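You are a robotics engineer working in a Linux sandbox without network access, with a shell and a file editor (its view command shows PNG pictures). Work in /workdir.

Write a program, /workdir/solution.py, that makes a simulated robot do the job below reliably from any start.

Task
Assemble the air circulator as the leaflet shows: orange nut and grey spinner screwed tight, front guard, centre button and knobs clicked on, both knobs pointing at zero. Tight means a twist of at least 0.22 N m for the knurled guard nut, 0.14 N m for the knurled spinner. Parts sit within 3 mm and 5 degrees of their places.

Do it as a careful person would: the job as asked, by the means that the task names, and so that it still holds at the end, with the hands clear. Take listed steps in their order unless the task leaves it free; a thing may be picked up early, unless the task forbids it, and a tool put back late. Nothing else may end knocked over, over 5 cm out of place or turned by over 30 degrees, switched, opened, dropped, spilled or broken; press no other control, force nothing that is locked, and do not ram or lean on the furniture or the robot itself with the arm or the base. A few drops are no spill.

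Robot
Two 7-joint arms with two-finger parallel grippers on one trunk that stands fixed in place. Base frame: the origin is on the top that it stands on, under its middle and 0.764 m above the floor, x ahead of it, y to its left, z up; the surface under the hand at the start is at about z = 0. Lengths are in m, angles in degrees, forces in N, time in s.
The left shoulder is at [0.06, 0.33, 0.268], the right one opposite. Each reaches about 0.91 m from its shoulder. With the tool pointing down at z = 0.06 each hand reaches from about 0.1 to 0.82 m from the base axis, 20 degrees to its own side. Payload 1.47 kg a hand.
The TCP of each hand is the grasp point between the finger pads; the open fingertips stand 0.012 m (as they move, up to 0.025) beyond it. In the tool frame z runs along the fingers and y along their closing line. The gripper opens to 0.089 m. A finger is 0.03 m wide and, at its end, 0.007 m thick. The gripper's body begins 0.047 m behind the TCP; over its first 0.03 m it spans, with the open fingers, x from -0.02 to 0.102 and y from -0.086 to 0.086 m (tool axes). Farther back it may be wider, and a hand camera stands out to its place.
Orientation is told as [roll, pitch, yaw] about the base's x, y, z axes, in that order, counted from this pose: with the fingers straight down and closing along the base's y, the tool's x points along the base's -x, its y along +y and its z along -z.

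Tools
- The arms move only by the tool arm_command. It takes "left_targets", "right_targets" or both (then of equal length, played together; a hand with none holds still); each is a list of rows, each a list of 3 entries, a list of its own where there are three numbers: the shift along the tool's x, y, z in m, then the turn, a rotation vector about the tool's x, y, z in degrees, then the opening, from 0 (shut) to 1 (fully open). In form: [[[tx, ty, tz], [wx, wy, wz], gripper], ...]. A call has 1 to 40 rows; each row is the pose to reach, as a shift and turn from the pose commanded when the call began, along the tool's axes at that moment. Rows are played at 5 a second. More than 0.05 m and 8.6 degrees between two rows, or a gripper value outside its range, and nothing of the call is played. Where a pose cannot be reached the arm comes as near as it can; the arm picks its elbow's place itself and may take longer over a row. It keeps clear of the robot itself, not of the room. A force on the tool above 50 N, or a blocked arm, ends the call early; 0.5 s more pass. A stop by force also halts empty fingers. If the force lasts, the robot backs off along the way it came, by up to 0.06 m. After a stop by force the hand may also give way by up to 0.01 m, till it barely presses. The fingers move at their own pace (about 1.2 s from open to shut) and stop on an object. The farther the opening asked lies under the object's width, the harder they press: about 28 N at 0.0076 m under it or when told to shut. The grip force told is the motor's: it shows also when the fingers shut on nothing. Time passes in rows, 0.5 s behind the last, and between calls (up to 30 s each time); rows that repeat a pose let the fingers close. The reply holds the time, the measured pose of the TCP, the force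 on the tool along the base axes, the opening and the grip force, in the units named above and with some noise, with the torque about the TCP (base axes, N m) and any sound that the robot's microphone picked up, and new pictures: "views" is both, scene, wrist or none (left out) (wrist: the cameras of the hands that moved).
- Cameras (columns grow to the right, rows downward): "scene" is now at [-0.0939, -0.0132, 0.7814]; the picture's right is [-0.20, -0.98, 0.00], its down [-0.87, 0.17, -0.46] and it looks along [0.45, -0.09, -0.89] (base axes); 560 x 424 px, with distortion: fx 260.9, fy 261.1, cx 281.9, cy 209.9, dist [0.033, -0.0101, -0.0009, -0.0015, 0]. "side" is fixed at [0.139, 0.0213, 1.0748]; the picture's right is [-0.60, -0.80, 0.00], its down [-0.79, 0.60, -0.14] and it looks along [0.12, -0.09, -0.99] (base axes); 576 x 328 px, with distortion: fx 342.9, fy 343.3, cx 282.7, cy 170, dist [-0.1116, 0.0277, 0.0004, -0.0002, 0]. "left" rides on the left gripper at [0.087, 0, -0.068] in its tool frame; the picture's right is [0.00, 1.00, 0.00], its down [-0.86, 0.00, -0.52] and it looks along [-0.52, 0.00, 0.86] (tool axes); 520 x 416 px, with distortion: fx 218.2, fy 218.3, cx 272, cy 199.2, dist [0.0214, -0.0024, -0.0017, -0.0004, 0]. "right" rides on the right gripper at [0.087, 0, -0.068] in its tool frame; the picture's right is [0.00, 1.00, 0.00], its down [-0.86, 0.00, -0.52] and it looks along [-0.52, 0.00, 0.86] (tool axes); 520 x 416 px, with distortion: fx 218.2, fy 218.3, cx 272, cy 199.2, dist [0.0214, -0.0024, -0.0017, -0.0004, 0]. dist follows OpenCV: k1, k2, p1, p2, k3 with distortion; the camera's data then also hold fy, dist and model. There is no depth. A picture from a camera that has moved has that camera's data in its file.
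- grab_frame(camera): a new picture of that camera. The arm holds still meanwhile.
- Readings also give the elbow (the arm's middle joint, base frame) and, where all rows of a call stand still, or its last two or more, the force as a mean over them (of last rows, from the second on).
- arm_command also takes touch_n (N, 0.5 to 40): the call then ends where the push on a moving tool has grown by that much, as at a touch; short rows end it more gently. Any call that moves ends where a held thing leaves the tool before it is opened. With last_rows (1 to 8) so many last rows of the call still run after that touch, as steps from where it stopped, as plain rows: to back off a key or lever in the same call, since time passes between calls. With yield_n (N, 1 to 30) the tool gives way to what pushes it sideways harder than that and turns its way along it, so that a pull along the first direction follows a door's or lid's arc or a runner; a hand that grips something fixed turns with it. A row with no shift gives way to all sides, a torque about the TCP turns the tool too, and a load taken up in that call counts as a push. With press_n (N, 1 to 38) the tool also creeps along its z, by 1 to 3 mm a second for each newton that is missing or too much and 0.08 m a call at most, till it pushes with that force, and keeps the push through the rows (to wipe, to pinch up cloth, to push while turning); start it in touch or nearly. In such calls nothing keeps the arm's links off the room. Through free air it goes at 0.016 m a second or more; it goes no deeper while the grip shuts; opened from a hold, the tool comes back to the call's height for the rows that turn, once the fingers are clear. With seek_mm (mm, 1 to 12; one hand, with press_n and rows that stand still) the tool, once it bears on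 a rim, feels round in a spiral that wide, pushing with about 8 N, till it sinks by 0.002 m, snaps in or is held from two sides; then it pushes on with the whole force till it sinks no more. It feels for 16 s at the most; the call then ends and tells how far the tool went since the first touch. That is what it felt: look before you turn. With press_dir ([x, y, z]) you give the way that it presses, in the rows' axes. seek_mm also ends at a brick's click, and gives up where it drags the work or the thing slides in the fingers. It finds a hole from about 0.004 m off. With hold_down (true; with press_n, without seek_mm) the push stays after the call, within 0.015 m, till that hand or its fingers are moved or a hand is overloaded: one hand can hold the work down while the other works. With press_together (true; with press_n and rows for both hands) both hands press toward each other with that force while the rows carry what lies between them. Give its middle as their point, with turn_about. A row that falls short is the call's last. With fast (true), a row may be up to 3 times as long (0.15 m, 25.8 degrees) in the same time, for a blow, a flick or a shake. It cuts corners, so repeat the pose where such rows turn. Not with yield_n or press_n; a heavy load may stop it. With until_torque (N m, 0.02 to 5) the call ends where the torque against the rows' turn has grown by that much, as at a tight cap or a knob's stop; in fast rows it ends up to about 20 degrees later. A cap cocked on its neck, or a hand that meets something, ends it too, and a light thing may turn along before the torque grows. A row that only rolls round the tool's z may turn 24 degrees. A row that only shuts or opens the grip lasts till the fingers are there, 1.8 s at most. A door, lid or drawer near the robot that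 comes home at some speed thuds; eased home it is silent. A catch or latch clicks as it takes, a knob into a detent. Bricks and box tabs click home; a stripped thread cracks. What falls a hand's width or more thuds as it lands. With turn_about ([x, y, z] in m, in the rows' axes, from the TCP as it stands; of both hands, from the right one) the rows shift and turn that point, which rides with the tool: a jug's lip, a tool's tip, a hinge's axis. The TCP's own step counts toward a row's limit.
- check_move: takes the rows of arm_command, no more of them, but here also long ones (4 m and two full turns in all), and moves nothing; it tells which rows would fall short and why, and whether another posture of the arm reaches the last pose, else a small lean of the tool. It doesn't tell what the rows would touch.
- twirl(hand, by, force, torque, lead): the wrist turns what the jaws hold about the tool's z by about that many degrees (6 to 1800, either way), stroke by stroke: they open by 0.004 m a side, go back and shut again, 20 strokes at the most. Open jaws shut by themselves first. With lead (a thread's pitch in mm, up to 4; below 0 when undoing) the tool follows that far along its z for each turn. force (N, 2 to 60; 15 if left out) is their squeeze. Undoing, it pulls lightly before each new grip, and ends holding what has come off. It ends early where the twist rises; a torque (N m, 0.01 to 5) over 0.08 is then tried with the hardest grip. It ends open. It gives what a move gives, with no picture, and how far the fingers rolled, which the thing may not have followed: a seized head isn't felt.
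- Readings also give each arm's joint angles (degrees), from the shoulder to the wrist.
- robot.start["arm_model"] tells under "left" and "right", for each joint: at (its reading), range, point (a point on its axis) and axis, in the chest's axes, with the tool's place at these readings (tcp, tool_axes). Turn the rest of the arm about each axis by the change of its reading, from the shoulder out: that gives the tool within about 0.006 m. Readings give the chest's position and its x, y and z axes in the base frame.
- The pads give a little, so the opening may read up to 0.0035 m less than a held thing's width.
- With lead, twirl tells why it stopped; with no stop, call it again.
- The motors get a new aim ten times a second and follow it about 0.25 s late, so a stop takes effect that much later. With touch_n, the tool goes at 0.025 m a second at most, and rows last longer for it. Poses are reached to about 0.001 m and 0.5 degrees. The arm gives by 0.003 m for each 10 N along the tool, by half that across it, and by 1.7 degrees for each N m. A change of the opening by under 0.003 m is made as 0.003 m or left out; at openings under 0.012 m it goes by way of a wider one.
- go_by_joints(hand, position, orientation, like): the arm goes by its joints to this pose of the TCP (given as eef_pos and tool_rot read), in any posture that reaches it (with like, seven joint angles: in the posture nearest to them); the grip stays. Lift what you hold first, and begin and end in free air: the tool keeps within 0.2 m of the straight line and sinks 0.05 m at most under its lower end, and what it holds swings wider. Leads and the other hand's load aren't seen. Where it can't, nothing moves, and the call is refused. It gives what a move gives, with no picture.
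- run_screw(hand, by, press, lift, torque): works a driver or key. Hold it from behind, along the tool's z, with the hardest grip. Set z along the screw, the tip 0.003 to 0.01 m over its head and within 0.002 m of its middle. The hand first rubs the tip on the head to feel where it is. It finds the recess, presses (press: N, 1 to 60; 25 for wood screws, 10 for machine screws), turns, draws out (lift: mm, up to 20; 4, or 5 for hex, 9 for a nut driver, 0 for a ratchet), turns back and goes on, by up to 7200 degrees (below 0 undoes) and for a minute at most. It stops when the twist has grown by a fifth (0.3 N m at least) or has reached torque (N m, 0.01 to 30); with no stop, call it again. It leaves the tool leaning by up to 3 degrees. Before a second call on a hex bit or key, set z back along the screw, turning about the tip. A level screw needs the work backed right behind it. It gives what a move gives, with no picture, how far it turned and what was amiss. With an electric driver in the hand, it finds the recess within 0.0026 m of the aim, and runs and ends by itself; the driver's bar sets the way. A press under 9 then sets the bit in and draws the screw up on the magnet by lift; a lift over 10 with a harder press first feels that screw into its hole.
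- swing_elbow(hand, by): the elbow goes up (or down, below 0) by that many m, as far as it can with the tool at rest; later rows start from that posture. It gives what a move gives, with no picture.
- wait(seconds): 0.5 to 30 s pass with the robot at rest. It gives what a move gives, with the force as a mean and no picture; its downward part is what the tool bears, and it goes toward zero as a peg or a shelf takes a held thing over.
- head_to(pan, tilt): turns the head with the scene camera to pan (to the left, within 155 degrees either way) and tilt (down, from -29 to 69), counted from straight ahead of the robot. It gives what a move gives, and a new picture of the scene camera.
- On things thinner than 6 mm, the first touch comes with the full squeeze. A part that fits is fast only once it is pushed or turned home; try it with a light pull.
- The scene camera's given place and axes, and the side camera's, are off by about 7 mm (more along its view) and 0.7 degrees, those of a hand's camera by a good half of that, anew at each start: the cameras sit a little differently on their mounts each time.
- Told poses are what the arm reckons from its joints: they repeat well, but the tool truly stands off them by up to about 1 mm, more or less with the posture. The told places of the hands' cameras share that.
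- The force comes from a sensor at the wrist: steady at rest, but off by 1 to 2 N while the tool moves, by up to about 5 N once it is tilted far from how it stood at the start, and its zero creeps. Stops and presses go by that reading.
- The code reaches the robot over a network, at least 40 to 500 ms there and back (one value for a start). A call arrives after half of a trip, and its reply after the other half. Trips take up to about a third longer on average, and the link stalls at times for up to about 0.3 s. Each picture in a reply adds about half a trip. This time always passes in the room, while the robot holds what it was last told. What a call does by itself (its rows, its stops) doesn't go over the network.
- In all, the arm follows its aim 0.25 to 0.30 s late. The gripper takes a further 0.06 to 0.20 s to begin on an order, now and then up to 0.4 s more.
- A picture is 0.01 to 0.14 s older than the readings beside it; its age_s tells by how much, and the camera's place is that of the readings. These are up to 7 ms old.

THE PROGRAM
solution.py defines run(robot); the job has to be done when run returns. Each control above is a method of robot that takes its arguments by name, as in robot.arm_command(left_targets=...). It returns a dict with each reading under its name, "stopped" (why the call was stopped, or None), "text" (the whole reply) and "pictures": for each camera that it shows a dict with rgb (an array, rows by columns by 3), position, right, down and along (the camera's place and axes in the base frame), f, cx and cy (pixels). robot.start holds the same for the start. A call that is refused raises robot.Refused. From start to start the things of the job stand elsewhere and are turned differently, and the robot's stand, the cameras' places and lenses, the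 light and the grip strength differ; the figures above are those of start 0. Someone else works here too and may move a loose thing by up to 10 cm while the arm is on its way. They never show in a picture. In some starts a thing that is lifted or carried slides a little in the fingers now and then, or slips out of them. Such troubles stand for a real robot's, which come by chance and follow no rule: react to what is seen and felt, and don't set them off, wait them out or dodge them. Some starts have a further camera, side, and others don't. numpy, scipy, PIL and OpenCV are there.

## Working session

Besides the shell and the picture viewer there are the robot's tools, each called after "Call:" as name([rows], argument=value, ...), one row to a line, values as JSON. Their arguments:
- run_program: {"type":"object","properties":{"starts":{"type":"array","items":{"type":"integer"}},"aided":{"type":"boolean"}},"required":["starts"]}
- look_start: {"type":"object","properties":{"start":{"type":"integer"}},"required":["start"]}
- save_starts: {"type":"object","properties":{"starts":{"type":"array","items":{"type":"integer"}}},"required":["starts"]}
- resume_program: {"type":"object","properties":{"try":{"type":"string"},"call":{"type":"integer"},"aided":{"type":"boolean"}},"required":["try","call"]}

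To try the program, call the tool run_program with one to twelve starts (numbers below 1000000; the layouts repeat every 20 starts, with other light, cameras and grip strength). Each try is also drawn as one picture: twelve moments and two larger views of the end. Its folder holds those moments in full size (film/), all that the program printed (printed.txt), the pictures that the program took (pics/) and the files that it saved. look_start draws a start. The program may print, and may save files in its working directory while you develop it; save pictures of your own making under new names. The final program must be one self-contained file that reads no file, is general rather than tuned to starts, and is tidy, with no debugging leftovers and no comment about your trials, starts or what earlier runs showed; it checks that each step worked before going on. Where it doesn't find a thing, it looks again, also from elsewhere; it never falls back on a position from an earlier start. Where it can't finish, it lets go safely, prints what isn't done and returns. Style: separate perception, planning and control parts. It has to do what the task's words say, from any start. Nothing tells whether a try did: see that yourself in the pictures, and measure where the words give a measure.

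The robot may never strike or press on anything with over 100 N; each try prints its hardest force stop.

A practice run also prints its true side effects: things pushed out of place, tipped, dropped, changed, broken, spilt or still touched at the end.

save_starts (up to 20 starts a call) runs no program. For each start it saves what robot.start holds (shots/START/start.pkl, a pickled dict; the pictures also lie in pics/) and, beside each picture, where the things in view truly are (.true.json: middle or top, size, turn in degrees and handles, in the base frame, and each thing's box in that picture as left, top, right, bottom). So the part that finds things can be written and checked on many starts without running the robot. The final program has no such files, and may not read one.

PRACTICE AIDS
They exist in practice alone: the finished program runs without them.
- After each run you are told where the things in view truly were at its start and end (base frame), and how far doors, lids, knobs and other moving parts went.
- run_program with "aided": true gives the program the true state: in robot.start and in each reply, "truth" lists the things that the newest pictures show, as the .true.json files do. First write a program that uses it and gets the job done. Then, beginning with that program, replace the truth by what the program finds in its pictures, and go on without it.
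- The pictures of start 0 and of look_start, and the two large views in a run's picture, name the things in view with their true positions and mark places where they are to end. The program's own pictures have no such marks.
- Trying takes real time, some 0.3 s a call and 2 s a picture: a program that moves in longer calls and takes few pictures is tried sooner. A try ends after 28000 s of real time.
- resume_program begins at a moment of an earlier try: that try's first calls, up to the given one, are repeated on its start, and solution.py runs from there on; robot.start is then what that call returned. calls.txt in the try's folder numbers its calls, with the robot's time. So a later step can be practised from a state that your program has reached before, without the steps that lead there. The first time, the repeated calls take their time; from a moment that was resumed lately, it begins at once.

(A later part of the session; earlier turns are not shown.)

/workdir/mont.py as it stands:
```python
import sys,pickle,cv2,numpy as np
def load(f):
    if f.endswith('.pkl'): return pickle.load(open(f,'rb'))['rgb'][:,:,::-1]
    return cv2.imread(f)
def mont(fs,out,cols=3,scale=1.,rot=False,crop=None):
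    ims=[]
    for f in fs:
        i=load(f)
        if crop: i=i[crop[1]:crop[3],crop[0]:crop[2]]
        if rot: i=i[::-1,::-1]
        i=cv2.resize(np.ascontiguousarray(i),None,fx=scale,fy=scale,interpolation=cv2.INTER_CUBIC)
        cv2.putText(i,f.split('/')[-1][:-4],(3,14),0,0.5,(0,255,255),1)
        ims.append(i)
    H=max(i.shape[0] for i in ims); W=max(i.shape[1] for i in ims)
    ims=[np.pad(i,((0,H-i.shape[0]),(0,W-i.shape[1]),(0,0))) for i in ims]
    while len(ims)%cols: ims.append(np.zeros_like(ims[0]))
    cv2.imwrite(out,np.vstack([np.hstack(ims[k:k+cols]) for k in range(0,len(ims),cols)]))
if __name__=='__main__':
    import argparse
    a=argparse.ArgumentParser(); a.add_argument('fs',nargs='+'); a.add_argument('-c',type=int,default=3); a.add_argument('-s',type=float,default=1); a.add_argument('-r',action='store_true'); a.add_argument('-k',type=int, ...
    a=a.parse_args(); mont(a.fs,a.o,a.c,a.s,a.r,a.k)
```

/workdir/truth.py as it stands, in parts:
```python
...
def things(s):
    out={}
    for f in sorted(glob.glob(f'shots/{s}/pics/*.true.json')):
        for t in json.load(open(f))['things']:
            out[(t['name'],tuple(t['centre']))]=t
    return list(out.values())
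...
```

```bash
cd /workdir; cat runs/012_start5/solution.py; cut -c1-200 runs/012_start5/printed.txt | head -8; python3 mont.py shots/{0,1,2,3,4,5,6,7,8,9,10,11,12,13,14,15,16,17,18,19}/pics/000_scene.png -c 5 -s 0.7 2>&1 | tail -1; ls shots/0/pics
```

```text
import sys,os
sys.path.insert(0,'/workdir')
from ctl0 import *
def run(robot):
    L=Link(robot); l=Hand(L,'left'); r=Hand(L,'right')
    S=np.array([0.3605,0.0414])
    pick(L,r,'guard nut',[0.354,-0.084],90,0.033,0.07,0,lift=0.19)
    r.go([*S,0.23],-130); r.show(); r.shot('n0')
    r.move([*S,0.15]); r.shot('n1'); print(L.true('nut','right'))
    r.up(-0.03,touch_n=3,step=0.002); r.show('touch'); print(L.true('nut','right')); r.shot('n2')
    r.move(hold=3,press_n=8,seek_mm=3); r.show('seek'); print(L.true('nut','right'))
    rows=[[[0,0,0],[0,0,15.*k],0.] for k in range(1,7)]
    L('arm_command',right_targets=rows,press_n=5); r.sync(); r.show('turn'); print(L.true('nut','right'))
    for i in range(3):
        L('twirl',hand='right',by=360,force=20,lead=3); r.sync(); r.show('twirl'); print(L.true('nut','right'),L.true('stand','right'),L.true('rear','right')); r.g=r['finger_gap']/0.089; r.shot(f'n3{i}')
(array([ 0.354, -0.084,  0.015]), -90.0, 0, [0.009, 0.021])
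down right t 74.9 [0.3539, -0.0845, 0.0331] [0.1, -0.2, 90.0] F [0.3, -1.0, 0.7] M [0.16, 0.0, -0.01] gap 0.0697 0.1 q [ 35   7   4 147  -1  26 130]
grip right t 76.8 [0.3537, -0.084, 0.0335] [-0.1, -0.1, 89.9] F [0.0, -1.9, 0.6] M [0.24, -0.01, 0.02] gap 0.0521 27.2 q [ 35   7   4 147  -1  26 131]
up right t 78.6 [0.3537, -0.084, 0.223] [0.0, 0.2, 89.9] F [-0.3, 0.2, -0.8] M [-0.02, -0.06, 0.0] gap 0.0521 27.3 q [ 38 -16   2 134   0  62 130]
(array([ 0.355, -0.083,  0.205]), -90.0, 0, [0.199, 0.211])
 right t 82.0 [0.3602, 0.0417, 0.2296] [0.0, 0.1, -130.0] F [-0.2, 0.1, -0.2] M [-0.01, -0.05, 0.0] gap 0.0521 26.8 q [ 48   2   3 115   0  64   1]
[([0.36, 0.041, 0.132], 49.0, 0, [0.126, 0.138])]
   ! arm_command ["stopped in row 6 (right hand): the force on the tool changed by as much as was asked; cp now lies on the row's line, as far along as the tool got"]
000_left.json
000_left.png
000_left.true.json
000_right.json
000_right.png
000_right.true.json
000_scene.json
000_scene.png
000_scene.true.json
000_side.json
000_side.png
000_side.true.json
```

```bash
cd /workdir && ls && cat geo.py kin.py ctl0.py truth.py mont.py tl.sh
```

```text
__pycache__
ctl0.py
e1.py
e2.py
geo.py
kin.py
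lib0.py
mont.py
pics
runs
shots
solution.py
start0
t1.py
tl.sh
truth.py
v
import numpy as np, cv2, pickle
from scipy.spatial.transform import Rotation as Rot
from scipy.optimize import least_squares
from scipy.ndimage import map_coordinates, gaussian_filter
np.set_printoptions(precision=4,suppress=True,linewidth=200)
R0=np.diag([-1.,1,-1])
def rpy(r,p,y): return Rot.from_euler('xyz',[r,p,y],degrees=True).as_matrix()@R0
class V:
    def __init__(s,d,corr=None):
        if isinstance(d,str): d=pickle.load(open(d,'rb'))
        s.d=d; s.rgb=d['rgb']; s.p0=np.array(d['position']); s.R0=np.array([d['right'],d['down'],d['along']]).T
        u,_,vt=np.linalg.svd(s.R0); s.R0=u@vt
        s.set(np.zeros(6) if corr is None else corr)
    def set(s,c):
        s.p=s.p0+s.R0@c[:3]; s.R=s.R0@Rot.from_rotvec(c[3:]).as_matrix(); return s
    def proj(s,P):
        d=s.d; Q=(np.asarray(P,float)-s.p)@s.R; x=Q[...,0]/Q[...,2]; y=Q[...,1]/Q[...,2]
        k1,k2,p1,p2,k3=d['dist']; r=x*x+y*y; f=1+r*(k1+r*(k2+r*k3))
        return np.stack([d['f']*(x*f+2*p1*x*y+p2*(r+2*x*x))+d['cx'],d['fy']*(y*f+p1*(r+2*y*y)+2*p2*x*y)+d['cy']],-1)
    def ray(s,uv):
        d=s.d; K=np.array([[d['f'],0,d['cx']],[0,d['fy'],d['cy']],[0,0,1]])
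        n=cv2.undistortPoints(np.asarray(uv,float).reshape(-1,1,2),K,np.array(d['dist'])).reshape(-1,2)
        return np.c_[n,np.ones(len(n))]@s.R.T
    def plane(s,uv,z):
        r=s.ray(uv); return s.p+r*((z-s.p[2])/r[:,2])[:,None]
    def ortho(s,c,half,z,res):
        g=np.arange(-half,half+1e-9,res); X,Y=np.meshgrid(c[0]-g,c[1]-g,indexing='ij')
        uv=s.proj(np.stack([X,Y,np.full_like(X,z)],-1)).astype(np.float32)
        return cv2.remap(s.rgb,uv[...,0],uv[...,1],cv2.INTER_CUBIC)
def circ(c,r,n=72):
    a=np.arange(n)*2*np.pi/n
    return np.array(c)+r*np.c_[np.cos(a),np.sin(a),0*a]
def draw(v,curves,scale=3,crop=None):
    im=cv2.resize(v.rgb[:,:,::-1],None,fx=scale,fy=scale,interpolation=cv2.INTER_CUBIC)
    for c in curves:
        for u in (v.proj(c)+.5)*scale-.5:
            if np.all(np.abs(u)<1e4): cv2.circle(im,tuple(np.round(u).astype(int)),1,(0,0,255),-1)
    if crop: im=im[crop[1]*scale:crop[3]*scale,crop[0]*scale:crop[2]*scale]
    return im
def tri(vs,uvs):
    A=np.zeros((3,3)); b=np.zeros(3)
    for v,u in zip(vs,uvs):
        r=v.ray([u])[0]; r/=np.linalg.norm(r); M=np.eye(3)-np.outer(r,r); A+=M; b+=M@v.p
    P=np.linalg.solve(A,b)
    return P,[np.round(v.proj(P)-u,1) for v,u in zip(vs,uvs)]
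import numpy as np
from scipy.spatial.transform import Rotation as Rot
R0=np.diag([-1.,1,-1])
def rpy(r,p,y): return Rot.from_euler('xyz',[r,p,y],degrees=True).as_matrix()@R0
def rot(axis,deg):
    a=np.radians(deg); x,y,z=axis; K=np.array([[0,-z,y],[z,0,-x],[-y,x,0]])
    return np.eye(3)+np.sin(a)*K+(1-np.cos(a))*K@K
class Kin:
    def __init__(s,start,h):
        m=start['arm_model'][h]; C=np.array(start['chest axes']).T; c=np.array(start['chest position'])
        s.at=np.array(m['at']); s.rng=np.array(m['range'])
        s.pt=np.array(m['point'])@C.T+c; s.ax=np.array(m['axis'])@C.T; s.ax/=np.linalg.norm(s.ax,axis=1)[:,None]
        s.tcp=C@m['tcp']+c; s.R=C@np.array(m['tool_axes']).T
    def fk(s,q):
        R=np.eye(3); t=np.zeros(3); P=[]; A=[]
        for i in range(7):
            P.append(R@s.pt[i]+t); A.append(R@s.ax[i])
            Ri=rot(s.ax[i],q[i]-s.at[i]); t=t+R@(s.pt[i]-Ri@s.pt[i]); R=R@Ri
        return R@s.tcp+t,R@s.R,np.array(P),np.array(A)
    def ik(s,p,R,q0,fix=2):
        q=np.array(q0,float); free=[i for i in range(7) if i!=fix]
        for _ in range(60):
            t,Rt,P,A=s.fk(q)
            e=np.r_[p-t,0.3*Rot.from_matrix(R@Rt.T).as_rotvec()]
            if np.linalg.norm(e)<1e-4: return q
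            J=np.vstack([np.cross(A,t-P).T,0.3*A.T])[:,free]
            d=np.degrees(np.linalg.solve(J.T@J+1e-4*np.eye(6),J.T@e))
            q[free]+=d*min(1,20/np.abs(d).max())
        return None
import numpy as np, pickle
from scipy.spatial.transform import Rotation as Rot
from kin import *
np.set_printoptions(precision=4,suppress=True,linewidth=200)
def wrap(a): return (a+180)%360-180
def tip(g):
    s=(g/2-0.009)/0.055
    return 0.012+0.055*np.sqrt(1-s*s)-0.04204
class Link:
    def __init__(s,robot):
        s.r=robot; s.st=dict(robot.start); s.truth={}; s.note(robot.start)
    def note(s,rep):
        for t in rep.get('truth') or []: s.truth.setdefault(t['name'],[]).append(t)
    def __call__(s,name,**kw):
        rep=getattr(s.r,name)(**kw); s.st.update(rep); s.note(rep)
        extra=[l for l in rep['text'].split('\n') if not l.startswith(('clock','left_','right_','chest','head pan','left joints','right joints','taken','truth'))]
        if extra or rep['stopped']: print('   !',name,[e.replace('the commanded pose','cp')[:150] for e in extra])
        return rep
    def true(s,name,cam='scene'):
        rep=s('grab_frame',camera=cam)
        return [(t['centre'],t['yaw'],t['tilt'],t['foot_top_z']) for t in rep['truth'] if name in t['name']]
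class Hand:
    def __init__(s,L,h,start=None):
        s.L=L; s.h=h; s.sg=1 if h=='left' else -1
        s.K=Kin(start or L.r.start,h); s.sync(); s.g=L.st[h+'_finger_gap']/0.089
        if L.st[h+'_finger_force']>5: s.g=0.
        s.g=min(1.,s.g)
    def __getitem__(s,k): return s.L.st[s.h+'_'+k]
    def meas(s): return np.array(s['eef_pos']),rpy(*s['tool_rot'])
    def sync(s): s.p,s.R=s.meas()
    def show(s,tag=''): print(tag,s.h,'t',s.L.st['clock'],s['eef_pos'],s['tool_rot'],'F',s['contact_force'],'M',s['moment'],'gap',s['finger_gap'],s['finger_force'],'q',np.round(s['joint angles']).astype(int))
    def az(s,p): return np.degrees(np.arctan2(p[1]-0.33*s.sg,p[0]-0.06))
    def posture(s,p,R,flip=0):
        az=s.az(p); p=np.array(p,float)
        if flip: q=s.K.ik(p,R,[s.sg*(-az+25*flip),-30,-15*flip*s.sg,155,165*flip*s.sg,-50,0],4)
        else: q=s.K.ik(p,R,[-s.sg*az,0,0,110,0,70,0])
        q[6]=wrap(q[6]); return q
    def go(s,p,yaw,flip=0,R=None):
        R=rpy(0,0,yaw) if R is None else R
        q=s.posture(p,R,flip)
        q0=np.array(s['joint angles'])
        if q0[5]*q[5]<0:
            for t in (1/3,2/3):
                qm=q0+(q-q0)*t; pm,Rm=s.K.fk(qm)[:2]
                s.L('go_by_joints',hand=s.h,position=[float(x) for x in pm],orientation=[float(x) for x in Rot.from_matrix(Rm@R0.T).as_euler('xyz',degrees=True)],like=[float(x) for x in qm]); s.show('hop')
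        o=Rot.from_matrix(R@R0.T).as_euler('xyz',degrees=True)
        r=s.L('go_by_joints',hand=s.h,position=[float(x) for x in p],orientation=[float(x) for x in o],like=[float(x) for x in q])
        s.p,s.R=np.array(p,float),R
        if np.linalg.norm(s.meas()[0]-s.p)>0.002: s.sync()
        return r
    def rows(s,p=None,R=None,g=None,step=0.04,ang=8.,hold=0):
        p=s.p if p is None else np.array(p,float); R=s.R if R is None else (rpy(0,0,R) if np.isscalar(R) else R)
        if g is not None: s.g=float(np.clip(g/0.089,0,1))
        d=s.R.T@(p-s.p); w=Rot.from_matrix(s.R.T@R).as_rotvec(degrees=True)
        n=int(max(1,np.ceil(np.linalg.norm(d)/step-1e-6),np.ceil(np.linalg.norm(w)/ang-1e-6)))
        return [[list(map(float,d*min(k,n)/n)),list(map(float,w*min(k,n)/n)),s.g] for k in range(1,n+1+hold)],p,R
    def move(s,p=None,R=None,g=None,step=0.04,ang=8.,hold=0,**kw):
        rows,p,R=s.rows(p,R,g,step,ang,hold)
        r=s.L('arm_command',**{s.h+'_targets':rows},**kw)
        s.p,s.R=p,R
        if r['stopped'] or 'press_n' in kw or 'yield_n' in kw: s.sync()
        return r
    def up(s,dz,**kw): return s.move(s.p+[0,0,dz],**kw)
    def grip(s,g,**kw): return s.move(g=g,**kw)
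    def shot(s,tag,cam=None):
        rep=s.move(hold=0) if cam is None else None
        rep=s.L('grab_frame',camera=cam or s.h)
        d=dict(rep['pictures'][cam or s.h]); d['st']={k:v for k,v in s.L.st.items() if k not in('pictures','text')}; d['hand']=s.h
        pickle.dump(d,open(f'{tag}.pkl','wb')); return d
def near(L,name,p,cam):
    T=L.true(name,cam)
    t=min(T,key=lambda t:np.linalg.norm(np.array(t[0][:2])-p[:2])); return np.array(t[0]),t[1],t[2],t[3]
def pick(L,h,name,p,yaw,z,g,flip=0,off=(0,0),lift=0.18):
    off=np.array(off)
    h.go([p[0]+off[0],p[1]+off[1],0.24],yaw,flip=flip)
    for zz in (z+0.10,z+0.035,z+0.03):
        t=near(L,name,np.array(p),h.h); p=t[0]
        h.move([*(p[:2]+off),zz],g=g,hold=1)
    t=near(L,name,np.array(p),h.h); print(t)
    h.move([*(p[:2]+off),z],step=0.01); h.show('down')
    h.grip(0); h.show('grip'); h.up(lift); h.show('up')
    t2=near(L,name,np.array(p),h.h); print(t2)
    return t2[1]
import json,glob
def things(s):
    out={}
    for f in sorted(glob.glob(f'shots/{s}/pics/*.true.json')):
        for t in json.load(open(f))['things']:
            out[(t['name'],tuple(t['centre']))]=t
    return list(out.values())
if __name__=='__main__':
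    import pickle
    for s in range(20):
        d=pickle.load(open(f'shots/{s}/start.pkl','rb'))
        print('==',s,d['left_eef_pos'],d['left_tool_rot'],d['right_eef_pos'],d['right_tool_rot'],d['head pan, tilt'],d['chest position'],list(d['pictures']))
        for t in things(s):
            print('  ',t['name'],t['centre'],t.get('size'),t.get('yaw'),t.get('tilt'),t.get('foot_top_z'))
import sys,pickle,cv2,numpy as np
def load(f):
    if f.endswith('.pkl'): return pickle.load(open(f,'rb'))['rgb'][:,:,::-1]
    return cv2.imread(f)
def mont(fs,out,cols=3,scale=1.,rot=False,crop=None):
    ims=[]
    for f in fs:
        i=load(f)
        if crop: i=i[crop[1]:crop[3],crop[0]:crop[2]]
        if rot: i=i[::-1,::-1]
        i=cv2.resize(np.ascontiguousarray(i),None,fx=scale,fy=scale,interpolation=cv2.INTER_CUBIC)
        cv2.putText(i,f.split('/')[-1][:-4],(3,14),0,0.5,(0,255,255),1)
        ims.append(i)
    H=max(i.shape[0] for i in ims); W=max(i.shape[1] for i in ims)
    ims=[np.pad(i,((0,H-i.shape[0]),(0,W-i.shape[1]),(0,0))) for i in ims]
    while len(ims)%cols: ims.append(np.zeros_like(ims[0]))
    cv2.imwrite(out,np.vstack([np.hstack(ims[k:k+cols]) for k in range(0,len(ims),cols)]))
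if __name__=='__main__':
    import argparse
    a=argparse.ArgumentParser(); a.add_argument('fs',nargs='+'); a.add_argument('-c',type=int,default=3); a.add_argument('-s',type=float,default=1); a.add_argument('-r',action='store_true'); a.add_argument('-k',type=int,nargs=4); a.add_argument('-o',default='v/m.png')
    a=a.parse_args(); mont(a.fs,a.o,a.c,a.s,a.r,a.k)
D=$(ls -d runs/* | sort | tail -1); cut -c1-${1:-260} $D/printed.txt
```

View /workdir/v/m.png

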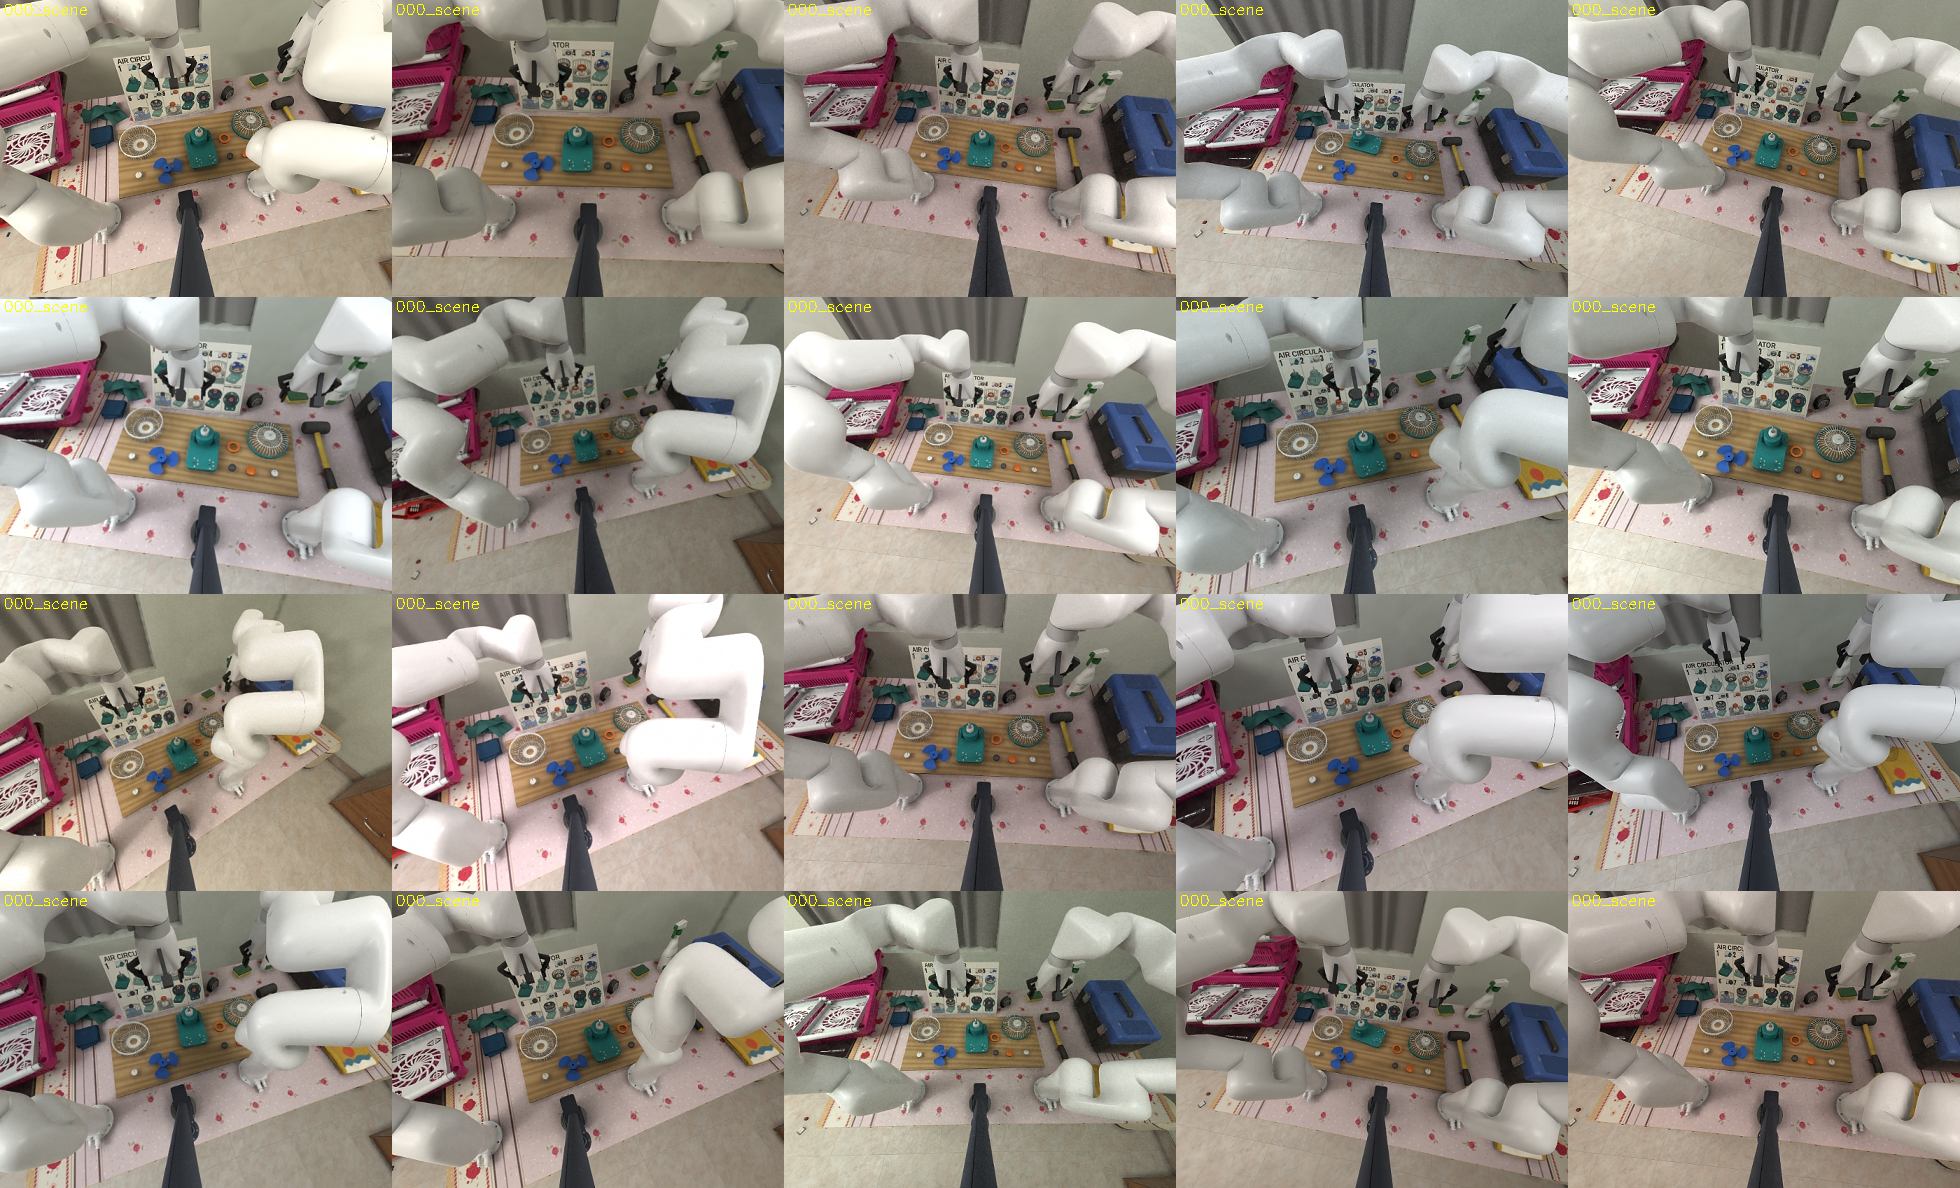

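```bash
cd /workdir && ls runs; ls runs/004_start12/*.pkl | xargs -n1 basename | tr '\n' ' '; python3 mont.py $(ls runs/004_start12/*.pkl | head -20) -c 4 -s 0.9 -o v/a.png; python3 -c "
import pickle
d=pickle.load(open('shots/0/start.pkl','rb'))
print(d.keys()); print(d['arm_model']['left'])
"; cat runs/004_start12/calls.txt | head -5
```

```text
002_start12
003_start12
004_start12
005_start12
006_start12
007_start12
008_start12
009_start12
010_start12
011_start5
012_start5
013_start5
014_start5
015_start5
016_start5
017_start5
018_start5
019_start5
020_start5
021_start5
022_start5
023_start5
024_start5
025_start5
026_start12
bu_0.pkl bu_1.pkl fg_0.pkl fg_1.pkl kn_0.pkl kn_1.pkl nu_0.pkl pin_0.pkl pin_1.pkl pin_2.pkl rg_0.pkl rg_1.pkl rg_2.pkl ro_0.pkl ro_1.pkl ro_2.pkl st_0.pkl st_1.pkl st_1b.pkl st_2.pkl st_3.pkl st_3b.pkl st_4.pkl st_5.pkl st_5b.pkl dict_keys(['stopped', 'text', 'clock', 'left_eef_pos', 'left_tool_rot', 'left_contact_force', 'left_moment', 'left_finger_gap', 'left_finger_force', 'left_joint angles', 'left_elbow', 'right_eef_pos', 'right_tool_rot', 'right_contact_force', 'right_moment', 'right_finger_gap', 'right_finger_force', 'right_joint angles', 'right_elbow', 'chest position', 'chest axes', 'head pan, tilt', 'pictures', 'arm_model'])
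{'at': [43.28, 1.92, 4.25, 98.77, -0.09, 79.42, -132.41], 'range': [[-175.0, 175.0], [-116.0, 118.0], [-175.0, 175.0], [-3.0, 181.0], [-175.0, 175.0], [-95.0, 178.0], [-175.0, 175.0]], 'point': [[0.06, 0.33, 0.0], [0.06, 0.33, 0.0], [0.0671, 0.3233, 0.2929], [0.1026, 0.2846, 0.2911], [0.3395, 0.0257, 0.3038], [0.3395, 0.0257, 0.3038], [0.3906, -0.0303, 0.2067]], 'axis': [[0.0, 0.0, -1.0], [0.6855, 0.728, 0.0], [-0.0243, 0.0229, -0.9994], [0.7376, 0.6752, -0.0025], [-0.6632, 0.7252, 0.1853], [0.7378, 0.675, -0.0009], [0.0018, -0.0007, 1.0]], 'slides': [False, False, False, False, False, False, False], 'tcp': [0.3904, -0.0301, 0.0569], 'tool_axes': [[-1.0, -0.0008, 0.0018], [-0.0008, 1.0, 0.0007], [-0.0018, 0.0007, -1.0]]}
1 2.6 s arm_command
2 3.8 s arm_command
3 3.8 s grab_frame
4 5.0 s arm_command
5 5.2 s grab_frame
```

View /workdir/v/a.png

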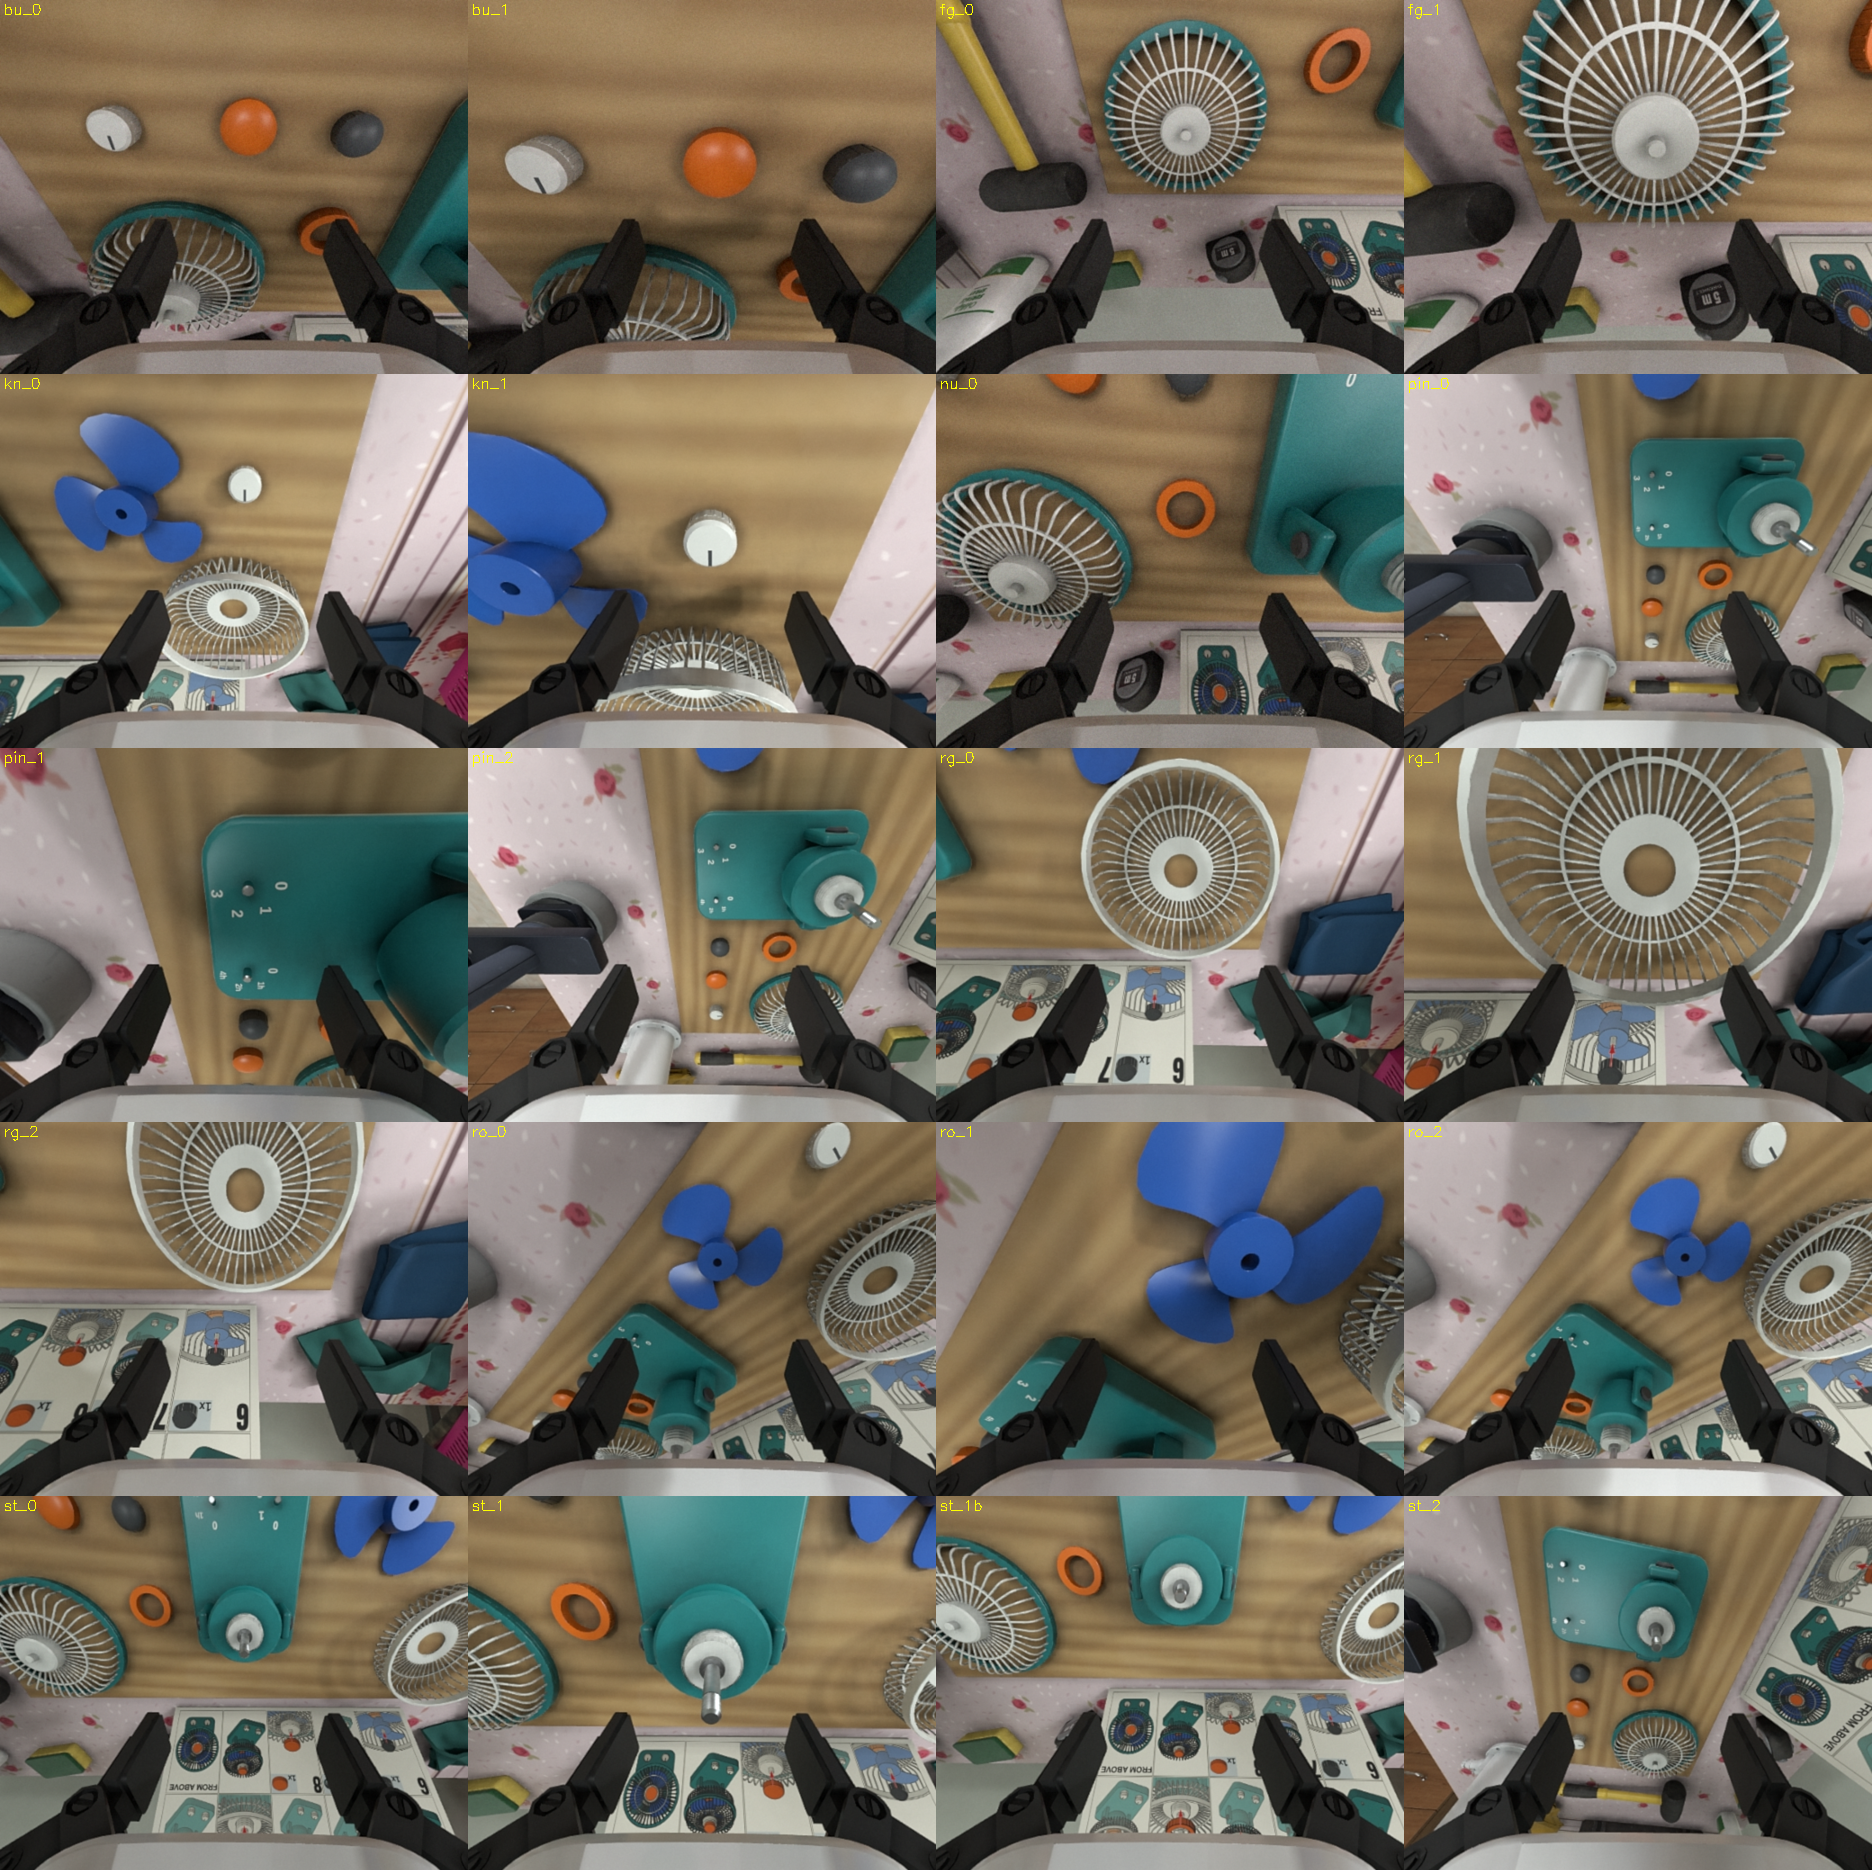

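```bash
cd /workdir && python3 - <<'E'
import numpy as np
from truth import things
import collections
sz=collections.defaultdict(set)
for s in range(20):
    T=things(s)
    for t in T: sz[t['name']].add((tuple(np.round(t.get('size') or [],3)),tuple(np.round(t.get('foot_top_z') or [],3))))
for k,v in sz.items(): print(k,len(v),sorted((tuple(map(float,a)),tuple(map(float,b))) for a,b in v)[:3])
print(things(0)[0])
E
cat runs/011_start5/printed.txt | cut -c1-200 | head -5; ls runs/011_start5 runs/011_start5/pics | head -30
```

```text
fan motor stand 1 [((0.128, 0.187, 0.146), (0.009, 0.155))]
rear fan guard 1 [((0.167, 0.167, 0.046), (0.009, 0.055))]
fan rotor 1 [((0.125, 0.126, 0.026), (0.009, 0.035))]
knurled guard nut 1 [((0.052, 0.052, 0.012), (0.009, 0.021))]
knurled spinner 1 [((0.03, 0.03, 0.02), (0.009, 0.029))]
front fan guard 1 [((0.177, 0.177, 0.058), (0.009, 0.067))]
centre button 1 [((0.038, 0.038, 0.015), (0.009, 0.024))]
fan control knob 1 [((0.027, 0.027, 0.017), (0.009, 0.026))]
air circulator leaflet 1 [((0.42, 0.193, 0.265), (0.0, 0.265))]
air circulator kit board 1 [((0.76, 0.34, 0.009), (0.0, 0.009))]
rubber mallet 1 [((0.319, 0.101, 0.058), (0.0, 0.058))]
right tool box catch 1 [((), ())]
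tape measure 1 [((0.072, 0.032, 0.067), (0.0, 0.067))]
spray bottle trigger 1 [((), ())]
sponge 1 [((), ())]
left tool box catch 1 [((), ())]
blue cloth 1 [((), ())]
tool box lid 1 [((), ())]
teal cloth 1 [((), ())]
spray bottle 1 [((0.111, 0.058, 0.27), (0.0, 0.27))]
yellow t-shirt 1 [((), ())]
{'name': 'fan motor stand', 'centre': [0.272, -0.108, 0.082], 'size': [0.128, 0.187, 0.146], 'yaw': -90.0, 'tilt': 0, 'foot_top_z': [0.009, 0.155], 'box': [261, 128, 324, 195]}
(array([ 0.196, -0.211,  0.018]), -83.0, 0, [0.009, 0.026])
down right t 13.5 [0.1958, -0.2112, 0.0378] [-0.1, 0.0, -159.8] F [-0.3, 0.2, 0.0] M [-0.02, -0.07, 0.02] gap 0.0501 0.0 q [ 83 -71 -74 181 -74  71  63]
grip right t 15.1 [0.1958, -0.2111, 0.0379] [-0.1, 0.1, -159.8] F [-0.3, 0.4, -0.1] M [-0.04, -0.04, 0.02] gap 0.0263 28.1 q [ 82 -71 -74 181 -74  71  63]
up right t 16.8 [0.1957, -0.2115, 0.2184] [-0.1, 0.1, -159.9] F [0.1, 0.1, -0.3] M [0.0, -0.01, 0.01] gap 0.0263 27.7 q [ 94 -82 -33 161 -33  98  64]
(array([ 0.196, -0.211,  0.198]), -83.0, 0, [0.19, 0.207])
runs/011_start5:
calls.txt
film
film.png
g0.pkl
g0s.pkl
g1.pkl
g2.pkl
g3.pkl
g4.pkl
k5.pkl
k6.pkl
k7.pkl
pics
printed.txt
solution.py

runs/011_start5/pics:
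000_left.json
000_left.png
000_right.json
000_right.png
000_scene.json
000_scene.png
000_side.json
000_side.png
004_right.json
004_right.png
006_right.json
006_right.png
```

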